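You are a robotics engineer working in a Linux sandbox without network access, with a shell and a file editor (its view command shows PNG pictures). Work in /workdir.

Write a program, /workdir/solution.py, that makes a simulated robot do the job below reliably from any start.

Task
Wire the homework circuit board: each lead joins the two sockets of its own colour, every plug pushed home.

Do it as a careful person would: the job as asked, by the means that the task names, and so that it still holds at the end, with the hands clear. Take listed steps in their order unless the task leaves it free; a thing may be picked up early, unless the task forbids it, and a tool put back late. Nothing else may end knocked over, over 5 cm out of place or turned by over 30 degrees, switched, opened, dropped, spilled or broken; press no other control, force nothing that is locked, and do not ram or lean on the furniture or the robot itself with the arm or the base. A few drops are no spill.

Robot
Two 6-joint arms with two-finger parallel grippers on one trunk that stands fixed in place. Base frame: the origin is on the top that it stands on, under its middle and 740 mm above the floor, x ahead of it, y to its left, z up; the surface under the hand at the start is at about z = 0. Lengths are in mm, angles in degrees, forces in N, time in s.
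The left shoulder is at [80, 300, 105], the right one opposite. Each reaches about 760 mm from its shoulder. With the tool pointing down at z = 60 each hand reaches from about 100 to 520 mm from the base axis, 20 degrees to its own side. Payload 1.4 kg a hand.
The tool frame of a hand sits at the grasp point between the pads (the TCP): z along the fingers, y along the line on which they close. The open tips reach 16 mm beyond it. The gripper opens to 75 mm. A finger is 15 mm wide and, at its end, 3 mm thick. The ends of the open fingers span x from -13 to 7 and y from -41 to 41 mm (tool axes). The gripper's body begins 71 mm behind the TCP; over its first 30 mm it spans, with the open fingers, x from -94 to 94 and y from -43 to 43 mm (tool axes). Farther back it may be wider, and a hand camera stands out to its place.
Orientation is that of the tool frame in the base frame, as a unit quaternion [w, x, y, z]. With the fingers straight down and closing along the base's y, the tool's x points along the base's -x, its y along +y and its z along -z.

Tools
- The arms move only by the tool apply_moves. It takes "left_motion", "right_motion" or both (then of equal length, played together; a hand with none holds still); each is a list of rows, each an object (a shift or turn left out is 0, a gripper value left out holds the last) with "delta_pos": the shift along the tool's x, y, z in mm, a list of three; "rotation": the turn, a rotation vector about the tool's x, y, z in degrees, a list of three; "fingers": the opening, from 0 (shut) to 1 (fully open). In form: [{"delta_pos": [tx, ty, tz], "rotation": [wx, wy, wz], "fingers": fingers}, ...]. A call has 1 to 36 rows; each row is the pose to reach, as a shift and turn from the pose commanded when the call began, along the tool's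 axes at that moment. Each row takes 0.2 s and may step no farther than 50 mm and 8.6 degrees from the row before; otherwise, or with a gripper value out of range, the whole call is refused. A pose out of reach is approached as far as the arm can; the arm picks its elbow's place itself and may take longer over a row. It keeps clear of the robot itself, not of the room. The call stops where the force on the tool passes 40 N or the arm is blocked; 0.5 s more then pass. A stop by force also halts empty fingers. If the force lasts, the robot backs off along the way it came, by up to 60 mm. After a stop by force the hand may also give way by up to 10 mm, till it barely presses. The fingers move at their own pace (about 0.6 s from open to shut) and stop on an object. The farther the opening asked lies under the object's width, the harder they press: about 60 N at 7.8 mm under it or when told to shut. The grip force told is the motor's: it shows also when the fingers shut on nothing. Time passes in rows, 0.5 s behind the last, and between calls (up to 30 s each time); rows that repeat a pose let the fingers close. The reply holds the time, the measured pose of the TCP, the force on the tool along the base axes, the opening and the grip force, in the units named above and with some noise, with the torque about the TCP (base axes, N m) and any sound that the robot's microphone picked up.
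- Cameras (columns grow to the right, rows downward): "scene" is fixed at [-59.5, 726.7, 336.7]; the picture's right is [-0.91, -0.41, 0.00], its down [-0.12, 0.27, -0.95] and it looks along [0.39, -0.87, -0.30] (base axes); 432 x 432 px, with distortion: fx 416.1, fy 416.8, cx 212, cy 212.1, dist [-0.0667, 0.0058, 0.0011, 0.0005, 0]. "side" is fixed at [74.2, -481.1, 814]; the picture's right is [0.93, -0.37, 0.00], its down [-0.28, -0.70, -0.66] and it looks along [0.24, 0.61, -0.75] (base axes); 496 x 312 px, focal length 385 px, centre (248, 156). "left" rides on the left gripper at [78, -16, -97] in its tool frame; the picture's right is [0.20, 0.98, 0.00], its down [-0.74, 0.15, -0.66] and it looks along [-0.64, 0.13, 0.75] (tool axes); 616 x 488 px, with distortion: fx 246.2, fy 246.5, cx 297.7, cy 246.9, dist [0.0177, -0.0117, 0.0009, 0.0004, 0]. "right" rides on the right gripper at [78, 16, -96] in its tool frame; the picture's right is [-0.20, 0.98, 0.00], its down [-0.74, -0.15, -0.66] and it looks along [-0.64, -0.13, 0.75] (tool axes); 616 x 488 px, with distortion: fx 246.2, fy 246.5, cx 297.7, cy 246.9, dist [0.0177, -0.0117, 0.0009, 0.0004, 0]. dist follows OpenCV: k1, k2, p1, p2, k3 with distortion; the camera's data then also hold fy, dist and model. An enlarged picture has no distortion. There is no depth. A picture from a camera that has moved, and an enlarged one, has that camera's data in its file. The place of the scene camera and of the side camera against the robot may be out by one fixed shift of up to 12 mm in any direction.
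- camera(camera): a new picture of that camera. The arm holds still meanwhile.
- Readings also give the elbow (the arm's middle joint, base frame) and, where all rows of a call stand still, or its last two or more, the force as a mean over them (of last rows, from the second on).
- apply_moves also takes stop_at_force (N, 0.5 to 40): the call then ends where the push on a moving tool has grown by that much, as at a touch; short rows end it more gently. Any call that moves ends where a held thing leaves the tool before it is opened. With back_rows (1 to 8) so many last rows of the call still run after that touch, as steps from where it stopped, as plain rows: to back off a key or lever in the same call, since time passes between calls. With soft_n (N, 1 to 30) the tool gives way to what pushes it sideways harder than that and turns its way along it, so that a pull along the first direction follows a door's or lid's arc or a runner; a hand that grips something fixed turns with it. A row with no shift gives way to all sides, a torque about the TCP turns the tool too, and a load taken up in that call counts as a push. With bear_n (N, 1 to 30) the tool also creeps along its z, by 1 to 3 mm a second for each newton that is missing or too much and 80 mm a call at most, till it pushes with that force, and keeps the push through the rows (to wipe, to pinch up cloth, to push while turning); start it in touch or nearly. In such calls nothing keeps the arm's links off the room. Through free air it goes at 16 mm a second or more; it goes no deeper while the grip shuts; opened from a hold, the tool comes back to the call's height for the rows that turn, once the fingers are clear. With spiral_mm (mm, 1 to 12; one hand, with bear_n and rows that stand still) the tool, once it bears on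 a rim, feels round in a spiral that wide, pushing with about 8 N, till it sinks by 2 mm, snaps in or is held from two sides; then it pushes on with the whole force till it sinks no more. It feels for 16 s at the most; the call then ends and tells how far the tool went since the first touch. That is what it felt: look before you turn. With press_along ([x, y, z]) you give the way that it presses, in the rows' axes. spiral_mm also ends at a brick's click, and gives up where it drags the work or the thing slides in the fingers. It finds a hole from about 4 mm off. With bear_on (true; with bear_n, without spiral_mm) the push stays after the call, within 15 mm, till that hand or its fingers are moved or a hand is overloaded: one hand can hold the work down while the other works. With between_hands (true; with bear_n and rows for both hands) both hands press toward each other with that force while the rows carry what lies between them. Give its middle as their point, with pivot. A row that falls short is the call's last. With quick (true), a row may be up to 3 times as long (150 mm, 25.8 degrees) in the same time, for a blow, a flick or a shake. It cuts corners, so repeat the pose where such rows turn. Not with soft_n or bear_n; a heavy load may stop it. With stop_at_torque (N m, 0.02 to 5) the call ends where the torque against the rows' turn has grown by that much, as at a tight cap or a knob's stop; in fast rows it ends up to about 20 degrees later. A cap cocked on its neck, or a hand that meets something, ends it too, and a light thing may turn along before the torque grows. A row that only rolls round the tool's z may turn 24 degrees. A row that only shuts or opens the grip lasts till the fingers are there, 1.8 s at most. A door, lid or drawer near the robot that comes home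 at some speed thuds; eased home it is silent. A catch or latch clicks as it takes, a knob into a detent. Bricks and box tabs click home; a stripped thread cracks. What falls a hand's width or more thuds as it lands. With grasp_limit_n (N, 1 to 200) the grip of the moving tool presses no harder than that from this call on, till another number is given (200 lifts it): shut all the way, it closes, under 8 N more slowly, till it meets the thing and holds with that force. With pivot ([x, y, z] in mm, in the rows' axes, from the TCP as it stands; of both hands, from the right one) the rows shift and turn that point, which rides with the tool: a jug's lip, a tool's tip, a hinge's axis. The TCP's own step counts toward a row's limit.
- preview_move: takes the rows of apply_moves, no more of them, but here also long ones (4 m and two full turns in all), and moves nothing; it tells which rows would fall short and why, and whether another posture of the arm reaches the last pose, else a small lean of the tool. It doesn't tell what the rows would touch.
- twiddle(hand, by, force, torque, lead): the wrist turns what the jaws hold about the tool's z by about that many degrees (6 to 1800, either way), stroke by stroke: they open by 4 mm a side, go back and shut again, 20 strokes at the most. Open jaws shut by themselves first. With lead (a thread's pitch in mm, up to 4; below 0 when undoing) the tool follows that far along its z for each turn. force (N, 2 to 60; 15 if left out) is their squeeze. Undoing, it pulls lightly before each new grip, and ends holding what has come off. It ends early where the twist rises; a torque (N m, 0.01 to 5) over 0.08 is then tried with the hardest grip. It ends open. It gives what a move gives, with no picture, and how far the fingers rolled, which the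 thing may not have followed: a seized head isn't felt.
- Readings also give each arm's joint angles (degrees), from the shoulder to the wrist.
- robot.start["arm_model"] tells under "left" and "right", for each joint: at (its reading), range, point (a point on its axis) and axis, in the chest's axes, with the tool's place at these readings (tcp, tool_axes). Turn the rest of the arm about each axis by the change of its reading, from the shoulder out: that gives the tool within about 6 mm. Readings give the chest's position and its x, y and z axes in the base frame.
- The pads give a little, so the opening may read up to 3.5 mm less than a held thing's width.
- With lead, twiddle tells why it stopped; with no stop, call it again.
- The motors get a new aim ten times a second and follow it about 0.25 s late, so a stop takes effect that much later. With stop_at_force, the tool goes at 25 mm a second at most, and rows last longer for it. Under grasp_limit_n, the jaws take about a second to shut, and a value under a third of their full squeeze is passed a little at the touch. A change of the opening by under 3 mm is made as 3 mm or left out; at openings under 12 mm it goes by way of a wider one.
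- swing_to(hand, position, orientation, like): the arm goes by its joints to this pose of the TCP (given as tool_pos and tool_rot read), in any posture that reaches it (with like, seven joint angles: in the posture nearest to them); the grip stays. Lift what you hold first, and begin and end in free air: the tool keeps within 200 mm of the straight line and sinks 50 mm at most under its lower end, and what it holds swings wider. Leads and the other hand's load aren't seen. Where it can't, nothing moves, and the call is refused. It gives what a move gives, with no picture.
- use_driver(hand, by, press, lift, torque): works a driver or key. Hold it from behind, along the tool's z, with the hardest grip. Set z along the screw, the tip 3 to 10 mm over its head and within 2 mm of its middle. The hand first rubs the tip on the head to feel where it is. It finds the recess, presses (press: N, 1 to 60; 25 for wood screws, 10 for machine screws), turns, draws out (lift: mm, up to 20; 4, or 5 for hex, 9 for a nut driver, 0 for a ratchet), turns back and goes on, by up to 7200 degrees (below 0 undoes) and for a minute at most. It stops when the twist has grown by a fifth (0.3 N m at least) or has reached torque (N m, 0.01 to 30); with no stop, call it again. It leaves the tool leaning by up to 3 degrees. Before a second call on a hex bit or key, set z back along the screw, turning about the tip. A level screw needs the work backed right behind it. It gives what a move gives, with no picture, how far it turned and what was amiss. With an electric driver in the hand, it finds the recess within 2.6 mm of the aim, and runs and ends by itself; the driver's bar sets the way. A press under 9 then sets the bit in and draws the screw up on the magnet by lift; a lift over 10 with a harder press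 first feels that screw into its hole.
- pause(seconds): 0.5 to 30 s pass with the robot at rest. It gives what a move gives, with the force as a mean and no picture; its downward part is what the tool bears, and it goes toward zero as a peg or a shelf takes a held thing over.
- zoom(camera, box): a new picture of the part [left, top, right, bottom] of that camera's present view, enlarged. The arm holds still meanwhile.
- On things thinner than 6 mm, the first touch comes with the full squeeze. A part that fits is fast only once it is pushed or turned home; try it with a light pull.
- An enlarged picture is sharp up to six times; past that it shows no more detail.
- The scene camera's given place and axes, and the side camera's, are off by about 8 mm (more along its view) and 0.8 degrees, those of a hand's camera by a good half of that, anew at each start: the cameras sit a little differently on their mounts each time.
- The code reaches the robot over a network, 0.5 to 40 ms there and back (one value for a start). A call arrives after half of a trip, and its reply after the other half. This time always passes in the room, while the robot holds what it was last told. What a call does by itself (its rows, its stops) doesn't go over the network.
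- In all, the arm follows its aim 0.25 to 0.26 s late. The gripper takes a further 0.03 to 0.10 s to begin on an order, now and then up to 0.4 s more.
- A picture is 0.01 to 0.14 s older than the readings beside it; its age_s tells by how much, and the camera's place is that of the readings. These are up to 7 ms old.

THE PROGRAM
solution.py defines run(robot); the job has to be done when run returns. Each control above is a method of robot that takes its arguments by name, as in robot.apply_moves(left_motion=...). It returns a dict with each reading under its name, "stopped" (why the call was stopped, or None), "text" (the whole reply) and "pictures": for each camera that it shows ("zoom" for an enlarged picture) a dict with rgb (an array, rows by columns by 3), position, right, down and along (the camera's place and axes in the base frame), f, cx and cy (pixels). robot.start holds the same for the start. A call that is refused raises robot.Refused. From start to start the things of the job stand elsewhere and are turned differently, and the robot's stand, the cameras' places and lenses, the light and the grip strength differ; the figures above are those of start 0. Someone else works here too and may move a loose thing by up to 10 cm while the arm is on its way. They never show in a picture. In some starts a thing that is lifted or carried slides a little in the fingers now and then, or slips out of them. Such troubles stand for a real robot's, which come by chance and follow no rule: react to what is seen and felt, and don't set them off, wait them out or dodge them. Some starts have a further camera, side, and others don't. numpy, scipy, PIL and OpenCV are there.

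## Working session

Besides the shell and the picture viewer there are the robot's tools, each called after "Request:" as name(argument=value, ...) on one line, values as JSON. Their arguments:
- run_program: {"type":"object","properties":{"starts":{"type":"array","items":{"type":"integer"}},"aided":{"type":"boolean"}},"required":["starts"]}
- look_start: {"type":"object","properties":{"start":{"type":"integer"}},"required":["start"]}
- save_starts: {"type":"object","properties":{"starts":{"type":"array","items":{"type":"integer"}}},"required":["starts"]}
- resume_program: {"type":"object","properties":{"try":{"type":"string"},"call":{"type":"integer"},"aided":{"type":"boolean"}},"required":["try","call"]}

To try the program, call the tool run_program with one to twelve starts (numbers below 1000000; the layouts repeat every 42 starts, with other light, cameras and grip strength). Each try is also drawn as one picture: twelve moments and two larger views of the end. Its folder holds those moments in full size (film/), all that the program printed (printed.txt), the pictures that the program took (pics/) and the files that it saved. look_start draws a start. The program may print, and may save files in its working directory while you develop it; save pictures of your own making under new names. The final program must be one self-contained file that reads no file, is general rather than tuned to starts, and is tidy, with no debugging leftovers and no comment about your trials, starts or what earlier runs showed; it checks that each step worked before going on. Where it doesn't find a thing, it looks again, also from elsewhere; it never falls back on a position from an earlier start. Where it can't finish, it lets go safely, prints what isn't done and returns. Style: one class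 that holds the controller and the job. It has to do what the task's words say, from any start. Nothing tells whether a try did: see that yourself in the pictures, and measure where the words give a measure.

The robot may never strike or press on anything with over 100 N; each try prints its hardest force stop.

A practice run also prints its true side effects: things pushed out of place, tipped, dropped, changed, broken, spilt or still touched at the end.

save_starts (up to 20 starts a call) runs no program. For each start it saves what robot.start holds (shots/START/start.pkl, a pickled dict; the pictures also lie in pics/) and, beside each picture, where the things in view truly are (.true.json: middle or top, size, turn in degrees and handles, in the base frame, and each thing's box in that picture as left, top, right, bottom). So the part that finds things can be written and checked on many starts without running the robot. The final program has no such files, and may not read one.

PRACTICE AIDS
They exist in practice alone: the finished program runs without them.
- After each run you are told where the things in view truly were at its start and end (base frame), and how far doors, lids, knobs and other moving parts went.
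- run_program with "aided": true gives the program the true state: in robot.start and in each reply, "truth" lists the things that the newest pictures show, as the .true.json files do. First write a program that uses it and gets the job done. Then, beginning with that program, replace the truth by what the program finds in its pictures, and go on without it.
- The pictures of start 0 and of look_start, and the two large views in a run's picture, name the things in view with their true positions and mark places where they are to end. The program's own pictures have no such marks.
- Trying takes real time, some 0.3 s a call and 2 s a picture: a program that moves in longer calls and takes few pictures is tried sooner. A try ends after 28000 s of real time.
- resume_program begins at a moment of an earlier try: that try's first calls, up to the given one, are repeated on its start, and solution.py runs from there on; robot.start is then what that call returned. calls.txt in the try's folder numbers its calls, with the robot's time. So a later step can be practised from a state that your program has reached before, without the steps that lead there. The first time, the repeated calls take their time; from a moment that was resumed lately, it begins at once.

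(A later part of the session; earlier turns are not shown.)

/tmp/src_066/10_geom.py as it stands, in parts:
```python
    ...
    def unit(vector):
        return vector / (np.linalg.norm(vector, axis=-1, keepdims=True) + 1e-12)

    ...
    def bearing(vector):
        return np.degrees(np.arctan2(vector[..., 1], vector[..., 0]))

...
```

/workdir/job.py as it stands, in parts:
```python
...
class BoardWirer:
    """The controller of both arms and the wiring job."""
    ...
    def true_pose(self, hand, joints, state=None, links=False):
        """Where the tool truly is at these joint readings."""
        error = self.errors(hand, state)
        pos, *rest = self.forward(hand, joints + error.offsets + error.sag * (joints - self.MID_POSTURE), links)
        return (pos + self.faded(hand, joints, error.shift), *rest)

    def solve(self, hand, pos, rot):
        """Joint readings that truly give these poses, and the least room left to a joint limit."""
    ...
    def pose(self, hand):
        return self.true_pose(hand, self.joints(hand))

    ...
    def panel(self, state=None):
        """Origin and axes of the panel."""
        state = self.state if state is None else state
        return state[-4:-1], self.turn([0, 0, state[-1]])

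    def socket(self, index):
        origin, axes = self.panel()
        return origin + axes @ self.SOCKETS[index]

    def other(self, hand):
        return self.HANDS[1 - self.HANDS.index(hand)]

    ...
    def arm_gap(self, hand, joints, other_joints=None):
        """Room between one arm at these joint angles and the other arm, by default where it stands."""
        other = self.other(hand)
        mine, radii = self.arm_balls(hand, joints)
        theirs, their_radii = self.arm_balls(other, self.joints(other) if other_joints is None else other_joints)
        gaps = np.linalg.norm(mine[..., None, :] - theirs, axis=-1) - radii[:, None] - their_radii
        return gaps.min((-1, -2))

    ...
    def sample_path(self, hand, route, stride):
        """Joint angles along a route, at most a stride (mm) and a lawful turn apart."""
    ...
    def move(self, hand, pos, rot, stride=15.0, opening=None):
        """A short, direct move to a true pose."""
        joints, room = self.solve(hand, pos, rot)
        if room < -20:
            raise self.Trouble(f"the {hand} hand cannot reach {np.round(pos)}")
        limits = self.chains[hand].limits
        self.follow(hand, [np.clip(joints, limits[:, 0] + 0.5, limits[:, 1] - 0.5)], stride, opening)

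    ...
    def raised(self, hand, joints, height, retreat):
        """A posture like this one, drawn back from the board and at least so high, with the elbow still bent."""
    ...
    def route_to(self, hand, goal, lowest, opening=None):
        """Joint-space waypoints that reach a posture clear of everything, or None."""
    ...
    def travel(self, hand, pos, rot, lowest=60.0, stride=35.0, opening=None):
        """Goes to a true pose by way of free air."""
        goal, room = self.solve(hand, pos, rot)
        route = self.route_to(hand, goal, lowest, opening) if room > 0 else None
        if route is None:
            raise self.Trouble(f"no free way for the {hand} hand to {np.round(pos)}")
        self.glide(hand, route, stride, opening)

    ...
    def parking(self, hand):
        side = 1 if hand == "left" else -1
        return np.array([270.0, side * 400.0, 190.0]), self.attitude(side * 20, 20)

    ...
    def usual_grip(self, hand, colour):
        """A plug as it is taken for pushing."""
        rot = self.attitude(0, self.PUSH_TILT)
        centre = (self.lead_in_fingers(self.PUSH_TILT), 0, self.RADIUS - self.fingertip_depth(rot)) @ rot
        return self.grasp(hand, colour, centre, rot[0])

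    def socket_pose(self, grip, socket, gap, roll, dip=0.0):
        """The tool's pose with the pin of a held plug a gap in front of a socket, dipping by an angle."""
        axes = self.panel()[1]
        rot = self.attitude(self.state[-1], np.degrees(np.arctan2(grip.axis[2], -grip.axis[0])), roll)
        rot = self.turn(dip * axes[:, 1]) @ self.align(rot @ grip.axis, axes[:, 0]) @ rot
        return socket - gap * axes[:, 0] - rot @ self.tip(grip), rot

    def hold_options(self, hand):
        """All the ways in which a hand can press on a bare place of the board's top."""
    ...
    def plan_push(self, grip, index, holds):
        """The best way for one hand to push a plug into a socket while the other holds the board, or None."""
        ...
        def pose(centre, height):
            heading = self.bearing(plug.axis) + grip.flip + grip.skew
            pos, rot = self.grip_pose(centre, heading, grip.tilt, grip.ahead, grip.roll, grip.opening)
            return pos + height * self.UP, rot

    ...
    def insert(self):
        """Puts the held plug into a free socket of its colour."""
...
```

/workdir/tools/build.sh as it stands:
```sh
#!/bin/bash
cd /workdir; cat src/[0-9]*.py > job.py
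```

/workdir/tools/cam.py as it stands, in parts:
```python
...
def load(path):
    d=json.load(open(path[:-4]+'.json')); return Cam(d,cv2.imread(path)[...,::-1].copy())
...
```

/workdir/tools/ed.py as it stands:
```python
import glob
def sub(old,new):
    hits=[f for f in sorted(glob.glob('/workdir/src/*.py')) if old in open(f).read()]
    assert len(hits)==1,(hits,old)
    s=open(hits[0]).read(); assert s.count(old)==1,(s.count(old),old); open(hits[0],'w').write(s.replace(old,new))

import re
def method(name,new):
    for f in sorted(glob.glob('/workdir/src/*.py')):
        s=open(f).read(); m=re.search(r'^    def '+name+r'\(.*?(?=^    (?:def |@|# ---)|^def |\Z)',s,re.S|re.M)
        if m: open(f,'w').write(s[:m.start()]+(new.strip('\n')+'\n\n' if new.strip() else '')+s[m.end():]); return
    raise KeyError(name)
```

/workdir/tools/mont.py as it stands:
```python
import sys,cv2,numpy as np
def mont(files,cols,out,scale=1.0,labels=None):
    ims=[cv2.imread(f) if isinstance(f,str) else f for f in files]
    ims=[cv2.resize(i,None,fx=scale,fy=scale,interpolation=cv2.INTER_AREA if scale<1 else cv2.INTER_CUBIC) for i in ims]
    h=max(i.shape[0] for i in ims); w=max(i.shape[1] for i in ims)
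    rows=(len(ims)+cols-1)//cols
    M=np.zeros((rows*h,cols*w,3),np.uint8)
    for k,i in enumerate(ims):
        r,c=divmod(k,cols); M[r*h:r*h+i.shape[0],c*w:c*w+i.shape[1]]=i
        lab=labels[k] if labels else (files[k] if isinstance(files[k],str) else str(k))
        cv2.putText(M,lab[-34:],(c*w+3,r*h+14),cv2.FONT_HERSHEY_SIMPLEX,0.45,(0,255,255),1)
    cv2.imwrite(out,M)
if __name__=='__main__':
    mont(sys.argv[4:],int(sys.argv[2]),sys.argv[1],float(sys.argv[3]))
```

```bash
cd /workdir; cmp solution.py runs/job_070.py && echo solution=070; cat > tools/chk.py <<'E'
"""checks end places (copied from a run's reply): board x y yaw; then plugs Y Y B B R R K K"""
import sys,numpy as np
names='YYBBRRKK'
for line in sys.stdin:
    if not line.strip(): continue
    v=list(map(float,line.split())); st,b0,b,yaw,P=int(v[0]),np.array(v[1:3]),np.array(v[3:5]),v[5]+90,np.reshape(v[6:],(8,2))
    best=None
    for d in np.linspace(-.5,.5,11):
        a=np.radians(yaw+d); A=np.array([[np.cos(a),-np.sin(a)],[np.sin(a),np.cos(a)]]); L=(P-b)@A
        if best is None or L[:,0].std()<best[:,0].std(): best=L
    o=np.argsort(-best[:,1])
    print(st,''.join(names[i] for i in o)=='YBRKRYBK','gap',np.round(-best[o,0]-60,1),'side max %.1f'%np.abs(best[o,1]-(3.5-np.arange(8))*41).max(),'board moved %.0f'%np.linalg.norm(b-b0))
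E
python tools/chk.py <<'E'
210 520 115 520 115 -82 440 248 470 45 446 207 476 5 452 167 464 86 458 126 481 -36
211 466 117 466 117 -107 450 272 391 75 438 232 379 36 426 193 403 114 414 154 367 -3
212 448 159 448 159 -84 374 296 394 92 378 255 398 51 390 133 382 215 402 11 386 174
213 476 68 486 67 -99 449 217 418 15 442 177 411 -26 424 55 436 137 430 96 405 -66
214 446 170 446 170 -79 399 98 360 299 406 58 368 259 391 138 376 219 414 18 383 178
215 449 154 450 154 -90 391 297 390 92 390 51 391 256 391 215 390 133 390 174 390 10
216 438 116 441 116 -99 402 267 372 64 396 226 366 23 377 105 390 185 384 145 360 -17
217 458 98 458 98 -97 415 247 391 43 410 206 387 3 396 84 406 166 382 -38 401 125
218 438 159 440 159 -87 372 299 383 95 385 54 374 258 376 218 381 136 379 177 387 13
219 461 110 461 110 -90 400 253 401 48 400 212 402 7 400 171 401 89 401 130 402 -34
220 383 44 383 44 -82 304 177 333 -26 310 137 338 -66 327 15 315 96 321 55 344 -107
221 517 69 519 69 -91 459 8 461 213 458 -33 461 172 459 49 460 131 460 90 458 -74
E
python - <<'E'
import re
L=open('/workdir/runs/070_start214/calls.txt').read().split('\n'); print(len(L)); print(L[:3])
E
ls runs/070_start214 runs/070_start214/film
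```

```text
solution=070
210 True gap [-0.  -0.1 -0.2 -0.2 -0.4 -0.4 -0.6  0.4] side max 0.8 board moved 0
211 True gap [-0.1 -0.1  0.2  0.4 -0.5 -0.2  0.1  0.3] side max 0.5 board moved 0
212 True gap [0.3 0.3 0.2 0.2 0.3 0.3 0.3 0.2] side max 0.7 board moved 0
213 True gap [-0.7  0.1  0.  -0.3 -0.5 -0.6  0.1 -0. ] side max 0.8 board moved 10
214 True gap [ 0.3 -0.1 -0.4  0.4  0.  -0.3  0.3 -0.1] side max 0.8 board moved 0
215 True gap [-0.5 -0.6 -0.8  0.1 -0.1 -0.2 -0.4 -0.5] side max 0.7 board moved 1
216 True gap [0.9 0.8 0.6 0.7 1.7 0.6 0.4 0.5] side max 0.8 board moved 3
217 True gap [-0.2  0.1 -0.5 -0.3 -0.   0.2 -0.4 -0.1] side max 0.8 board moved 0
218 True gap [ 0.3  0.5  0.7 -0.1  0.2  0.4  0.6  0.8] side max 0.9 board moved 2
219 True gap [ 0.   0.3  0.6 -0.1  0.1  0.4 -0.3  0. ] side max 0.1 board moved 0
220 True gap [-0.3 -0.7  0.1 -0.1 -0.5 -0.7 -0.1 -0.4] side max 1.0 board moved 0
221 True gap [-0.2 -0.7 -0.2 -0.7 -0.2 -0.7 -0.3 -0.8] side max 0.2 board moved 2
853
['1 1.1 s apply_moves', '2 2.2 s apply_moves', '3 2.9 s apply_moves']
runs/070_start214:
calls.txt
film
film.png
pics
printed.txt
solution.py

runs/070_start214/film:
00_0s.png
01_40s.png
02_91s.png
03_131s.png
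04_183s.png
05_262s.png
06_405s.png
07_558s.png
08_690s.png
09_813s.png
10_1007s.png
11_1160s.png
```

View /workdir/runs/070_start214/film.png

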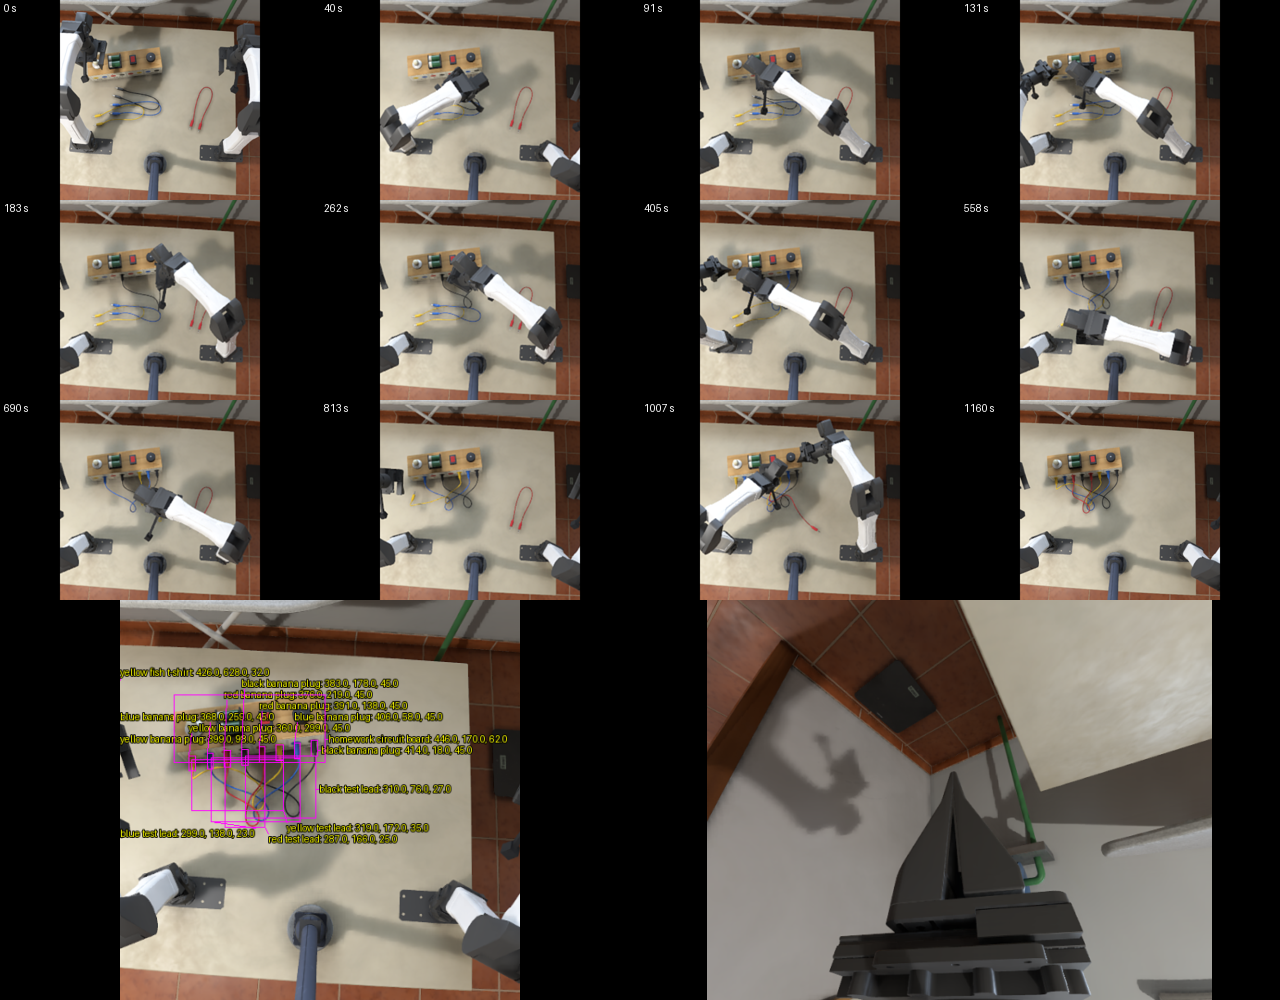

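```bash
cd /workdir && ls runs/070_start216/pics/*.png | sort -t/ -k4 -n | tail -14; python - <<'E'
import sys,glob; sys.path.insert(0,'/workdir/tools')
from mont import mont
fs=sorted(glob.glob('/workdir/runs/070_start216/pics/*.png'),key=lambda f:int(f.split('/')[-1].split('_')[0]))[-12:]
mont(fs,4,'/workdir/viz/a.png',0.55,[f.split('/')[-1] for f in fs])
E
cat > /tmp/stands2.py <<'E'
import sys; sys.path.insert(0,'/workdir/tools')
from offline import *
old=((70, 8, 30), (55, 5, 30), (45, 0, 35), (45, 15, 20), (30, 15, 0)); new=((70, 22, 30), (55, 22, 30), (45, 20, 35), (45, 20, 20), (30, 20, 0))
seen=set(); out=[]
for d in sorted(glob.glob('/workdir/runs/0[3-6]*_start*/points.pkl')):
    run=d.split('/')[-2]; st=int(run.split('start')[1])%42
    if st in seen: continue
    pts=pickle.load(open(d,'rb'))
    if len(pts)<4 or pts[0]['start'] is None: continue
    seen.add(st); p=pts[sorted(pts)[2]]
    w=BoardWirer(SimpleNamespace(start=pts[0]['start'])); w.state=p['state']; w.board_known=True
    for hand in w.HANDS:
        holds=w.hold_options(w.other(hand)); g=w.usual_grip(hand,'red')
        for i in range(8):
            push=w.plan_push(g,i,holds)
            if not push: continue
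            o,A=w.panel(); pos=o+A@w.BARE_SPOTS[push.spot]-push.rot@w.FINGER_OUTLINE[2]
            hj=np.array([w.solve(push.holder,pos+z*w.UP,push.rot)[0] for z in (0,50)]); hj=np.vstack([hj,w.raised(push.holder,hj[1],150,0)])
            row=[]
            for S in (old,new):
                J=[w.solve(hand,*w.socket_pose(g,w.socket(i)+rise*w.UP,gap,push.roll,dip)) for gap,rise,dip in S]
                k=next((k for k,j in enumerate(J) if j[1]>3),4)
                row.append(w.arm_gap(push.holder,hj,J[k][0]))
            best=[round(w.arm_gap(push.holder,hj,j[0]).min()) if j[1]>3 else None for j in J]
            out.append(np.r_[row[0],row[1]])
            if row[1].min()<12: print(run,st,hand,i,'cost %.1f'%push.cost,row[0],row[1],best,flush=True)
out=np.array(out); print(len(out)); print(np.percentile(out,[0,2,5,10,25,50],axis=0))
E
timeout 550 python /tmp/stands2.py
```

```text
runs/070_start216/pics/805_left.png
runs/070_start216/pics/825_left.png
runs/070_start216/pics/826_zoom.png
runs/070_start216/pics/830_left.png
runs/070_start216/pics/831_zoom.png
runs/070_start216/pics/832_zoom.png
runs/070_start216/pics/833_zoom.png
runs/070_start216/pics/836_left.png
runs/070_start216/pics/837_zoom.png
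runs/070_start216/pics/838_zoom.png
runs/070_start216/pics/841_left.png
runs/070_start216/pics/842_zoom.png
runs/070_start216/pics/843_zoom.png
runs/070_start216/pics/844_zoom.png
487
[[30.9 17.3 16.4 29.2 21.8 20. ]
 [35.8 21.8 21.  34.1 26.2 24.4]
 [40.7 26.6 25.4 38.2 30.4 28.7]
 [43.9 31.5 30.4 41.5 36.2 33.7]
 [48.2 40.3 39.5 47.1 44.4 42.4]
 [54.  52.6 52.  52.5 53.8 53.6]]
```

View /workdir/viz/a.png

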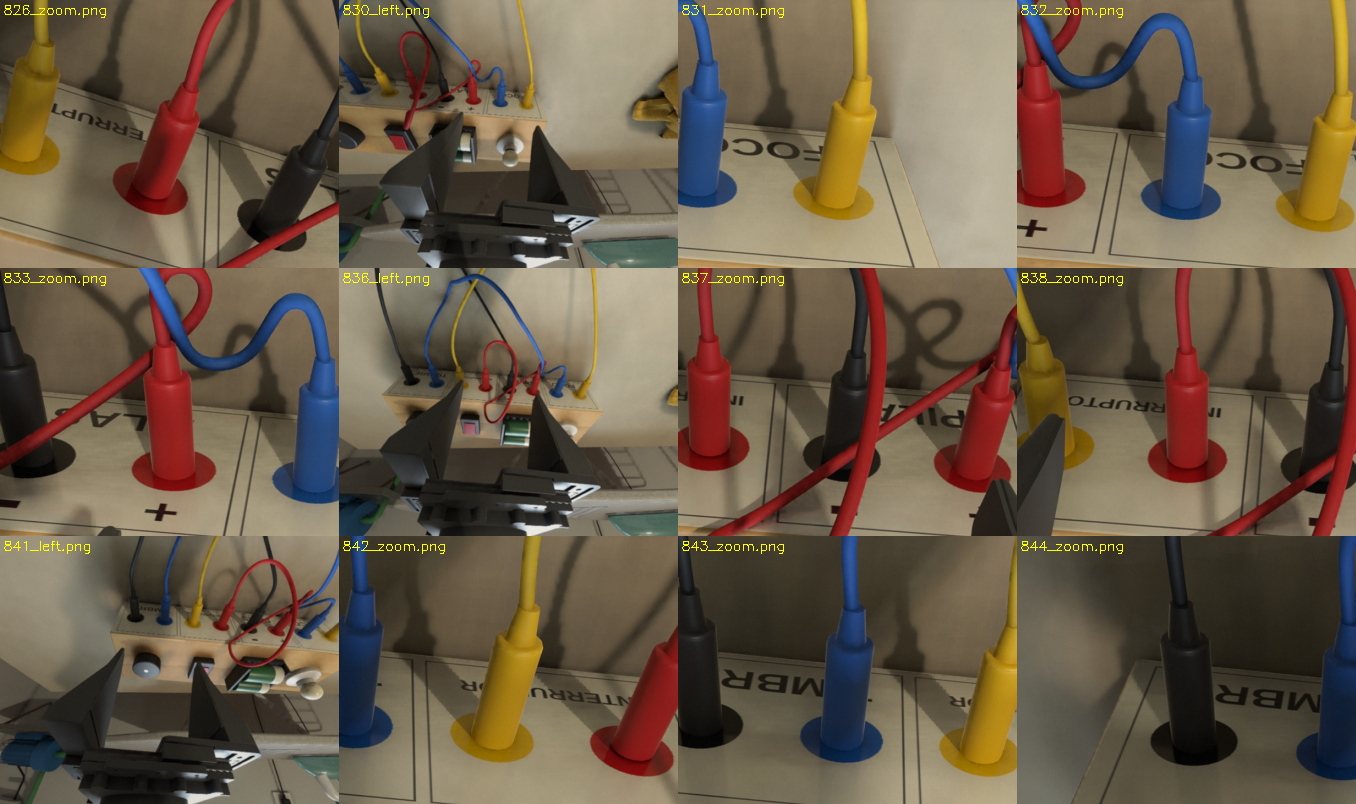

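```bash
cd /workdir && cat > /tmp/route.py <<'E'
import sys; sys.path.insert(0,'/workdir/tools')
from offline import *
old=((70, 8, 30), (55, 5, 30), (45, 0, 35), (45, 15, 20), (30, 15, 0)); new=((70, 22, 30), (55, 22, 30), (45, 20, 35), (45, 20, 20), (30, 20, 0))
seen=set(); out=[]
for d in sorted(glob.glob('/workdir/runs/0[3-6]*_start*/points.pkl')):
    run=d.split('/')[-2]; st=int(run.split('start')[1])%42
    if st in seen: continue
    pts=pickle.load(open(d,'rb'))
    if len(pts)<4 or pts[0]['start'] is None: continue
    seen.add(st); p=pts[sorted(pts)[2]]
    w=BoardWirer(SimpleNamespace(start=pts[0]['start'])); w.state=p['state']; w.board_known=True
    for hand in w.HANDS:
        w.__dict__.pop('joints',None)
        holds=w.hold_options(w.other(hand)); g=w.usual_grip(hand,'red')
        for i in range(8):
            w.__dict__.pop('joints',None)
            push=w.plan_push(g,i,holds)
            if not push: continue
            o,A=w.panel(); pos=o+A@w.BARE_SPOTS[push.spot]-push.rot@w.FINGER_OUTLINE[2]
            goal=w.solve(push.holder,pos+50*w.UP,push.rot)[0]; park=w.solve(push.holder,*w.parking(push.holder))[0]
            row=[]
            for S in (old,new):
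                J=[w.solve(hand,*w.socket_pose(g,w.socket(i)+rise*w.UP,gap,push.roll,dip)) for gap,rise,dip in S]
                k=next((k for k,j in enumerate(J) if j[1]>3),4)
                w.joints=lambda h,j=J[k][0]: j if h==hand else park
                r=w.route_to(push.holder,goal,150.,0.)
                if r is None: row.append(-99); continue
                path=w.sample_path(push.holder,[park]+r,12.); P,R=w.true_pose(push.holder,path)
                row.append(round(w.arm_gap(push.holder,path).min()))
            out.append(row)
            if min(row)<15: print(run,st,hand,i,'cost %.1f'%push.cost,row,(pos+50*w.UP).round(),goal.round(),flush=True)
out=np.array(out); print(len(out),(out<-90).sum(0))
E
timeout 570 python /tmp/route.py
```

```text
487 [0 0]
```

```bash
cd /workdir && cat > /tmp/r2.py <<'E'
import sys; sys.path.insert(0,'/workdir/tools')
from offline import *
pts=pickle.load(open('/workdir/runs/041_start88/points.pkl','rb')); p=pts[sorted(pts)[2]]
w=BoardWirer(SimpleNamespace(start=pts[0]['start'])); w.state=p['state']; w.board_known=True; print(w.state[-4:])
for hand in w.HANDS:
    holds=w.hold_options(w.other(hand)); g=w.usual_grip(hand,'red')
    for i in range(8):
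        push=w.plan_push(g,i,holds)
        if not push: continue
        o,A=w.panel(); pos=o+A@w.BARE_SPOTS[push.spot]-push.rot@w.FINGER_OUTLINE[2]+50*w.UP
        out=w.unit((pos-w.chains[push.holder].points[0])*(1,1,0))
        print(hand,i,pos.round(),'hd %.0f'%(w.bearing(push.rot[:,1])-90),w.solve(push.holder,pos,push.rot)[0],[round(float(w.solve(push.holder,pos+d*out,push.rot)[1]),1) for d in (-6,0,3,6,10)])
E
python /tmp/r2.py; sed -n '/def solve/,/def strain/p' src/10_geom.py | head -40; sed -n '/def room/,/^$/p' src/10_geom.py; grep -h "no free way" runs/*/printed.txt | sort | uniq -c; grep -l "no free way" runs/*/printed.txt
```

```text
[396.4 159.9  43.6  10.5]
left 0 [442.  88. 146.] hd 15 [ 48.8  51.6  27.4  74.1 110.   28.3] [5.4, 2.9, -90.0, -90.0, -90.0]
left 1 [442.  88. 146.] hd 15 [ 48.8  51.6  27.4  74.1 110.   28.3] [5.4, 2.9, -90.0, -90.0, -90.0]
left 2 [442.  88. 146.] hd 15 [ 48.8  51.6  27.4  74.1 110.   28.3] [5.4, 2.9, -90.0, -90.0, -90.0]
left 3 [435.  35. 145.] hd 90 [ 33.2  38.1  54.4  64.5  55.4 -48. ] [16.4, 15.2, 14.6, 14.0, 13.1]
left 4 [447.   2. 143.] hd -255 [ 23.8  43.3  50.9  76.8  32.3 -73.8] [12.0, 11.2, 10.8, 10.3, 9.7]
left 5 [447.   2. 143.] hd -255 [ 23.8  43.3  50.9  76.8  32.3 -73.8] [12.0, 11.2, 10.8, 10.3, 9.7]
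left 6 [459.   2. 143.] hd -255 [ 23.4  47.   43.9  80.7  32.2 -74.6] [8.4, 7.3, 6.8, 6.3, 5.3]
right 1 [394. 329. 143.] hd -60 [-25.6   6.8 104.1  62.9  30.  -78.5] [24.6, 25.1, 25.4, 25.7, 26.0]
right 2 [382. 321. 144.] hd -45 [-20.4  -7.  115.9  44.6  44.1 -50.9] [38.1, 39.1, 39.6, 40.1, 40.8]
right 3 [382. 291. 143.] hd -45 [-17.8 -12.7 126.2  29.5  39.5 -41.8] [27.9, 28.8, 29.2, 29.6, 30.3]
right 4 [398. 250. 147.] hd 15 [ 10.7   2.5  98.9  55.1 101.6  25.3] [33.0, 32.9, 32.9, 32.9, 32.8]
right 5 [394. 256. 144.] hd -45 [ -6.6 -10.  120.1  33.   51.8 -35.5] [33.9, 34.9, 35.4, 35.9, 36.6]
right 6 [415. 156. 147.] hd 0 [ 23.4  11.4  88.9  55.8 100.6  23.3] [31.6, 30.9, 30.5, 30.1, 29.6]
right 7 [427. 158. 146.] hd 15 [ 26.1  10.   92.6  50.8 112.6  37.5] [33.3, 32.6, 32.2, 31.8, 31.4]
    def solve(self, hand, pos, rot):
        """Joint readings that truly give these poses, and the least room left to a joint limit."""
        error, true = self.errors(hand), None
        shift = error.shift
        for _ in range(5):
            true, miss = self.inverse(hand, pos - shift, rot, true, 20 if true is None else 3)
            joints = (true - error.offsets + error.sag * self.MID_POSTURE) / (1 + error.sag)
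            change = self.faded(hand, joints, error.shift) - shift
            shift = shift + 0.8 * change
            if np.abs(change).max() < 0.2 and miss.max() < 0.5:
                break
        return joints, np.where(miss < 0.5, self.room(hand, joints), -90.0)

    def room(self, hand, joints):
        limits = self.chains[hand].limits
        room = np.minimum(joints - limits[:, 0], limits[:, 1] - joints)
        room[..., 2] = np.minimum(room[..., 2] - 20, (joints[..., 2] - 21) / 2.2)   # the elbow is best half bent
        return room.min(-1)

    def strain(self, hand, joints, force, point):
    def room(self, hand, joints):
        limits = self.chains[hand].limits
        room = np.minimum(joints - limits[:, 0], limits[:, 1] - joints)
        room[..., 2] = np.minimum(room[..., 2] - 20, (joints[..., 2] - 21) / 2.2)   # the elbow is best half bent
        return room.min(-1)

      1     raise self.Trouble(f"no free way for the {hand} hand to {np.round(pos)}")
      1 job.BoardWirer.Trouble: no free way for the left hand to [247. 121. 273.]
      1 no free way for the left hand to [ 108. -111.  125.]
      1 no free way for the right hand to [205. 274.  61.]
      1 no free way for the right hand to [205. 275.  61.]
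      2 no free way for the right hand to [209.  84.  51.]
      4 no free way for the right hand to [209.  84.  52.]
      1 no free way for the right hand to [252. 271.  61.]
      2 no free way for the right hand to [442.  88. 147.]
runs/009_start5/printed.txt
runs/014_start0/printed.txt
runs/023_start10/printed.txt
runs/028_start46/printed.txt
runs/037_start54/printed.txt
runs/070_start214/printed.txt
```

```bash
cd /workdir && python - <<'E'
import sys; sys.path.insert(0,'tools')
from ed import *
method('shift','''
    def within_reach(self, hand, pos, rot):
        """This place for the tool, or one a little toward the shoulder where the arm would be too short."""
        inward = self.unit((self.chains[hand].points[0] - pos) * (1, 1, 0))
        places = pos + np.outer((0, 4, 8, 15), inward)
        return places[np.argmax(self.solve(hand, places, np.array([rot] * len(places)))[1] > 0.5)]

    def shift(self, hand, by):
        """Shifts a hand without turning it."""
        pos, rot = self.pose(hand)
        self.move(hand, self.within_reach(hand, pos + by, rot), rot)
''')
sub('''        """Goes to a true pose by way of free air."""
        goal, room = self.solve(hand, pos, rot)''','''        """Goes to a true pose by way of free air."""
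        goal, room = self.solve(hand, self.within_reach(hand, pos, rot), rot)''')
E
bash tools/build.sh; awk 'length>120' job.py | wc -l; python - <<'E'
import sys; sys.path.insert(0,'/workdir/tools')
from offline import *
pts=pickle.load(open('/workdir/runs/041_start88/points.pkl','rb')); p=pts[sorted(pts)[2]]
w=BoardWirer(SimpleNamespace(start=pts[0]['start'])); w.state=p['state']; w.board_known=True
push=w.plan_push(w.usual_grip('left','red'),0,w.hold_options('right'))
o,A=w.panel(); pos=o+A@w.BARE_SPOTS[push.spot]-push.rot@w.FINGER_OUTLINE[2]
out=w.unit((pos-w.chains['right'].points[0])*(1,1,0))
for d in (0,2,4,6,9):
    q=w.within_reach('right',pos+d*out+50*w.UP,push.rot); print(d,q,w.solve('right',q,push.rot)[1],[round(float(w.solve('right',pos+d*out+z*w.UP,push.rot)[1]),1) for z in (22,0,-16)])
E
cp job.py solution.py; cp job.py runs/job_071.py
```

```text
0
0 [441.8  87.6 146.1] 2.9009962708363073 [8.8, 11.9, 13.8]
2 [440.4  86.2 146.1] 3.781511679945023 [8.2, 11.4, 13.3]
4 [441.8  87.6 146.1] 2.9009962708363073 [7.6, 10.9, 12.8]
6 [440.4  86.2 146.1] 3.781511679945023 [6.9, 10.3, 12.3]
9 [442.5  88.3 146.1] 2.4257998635396287 [5.8, 9.5, 11.6]
```

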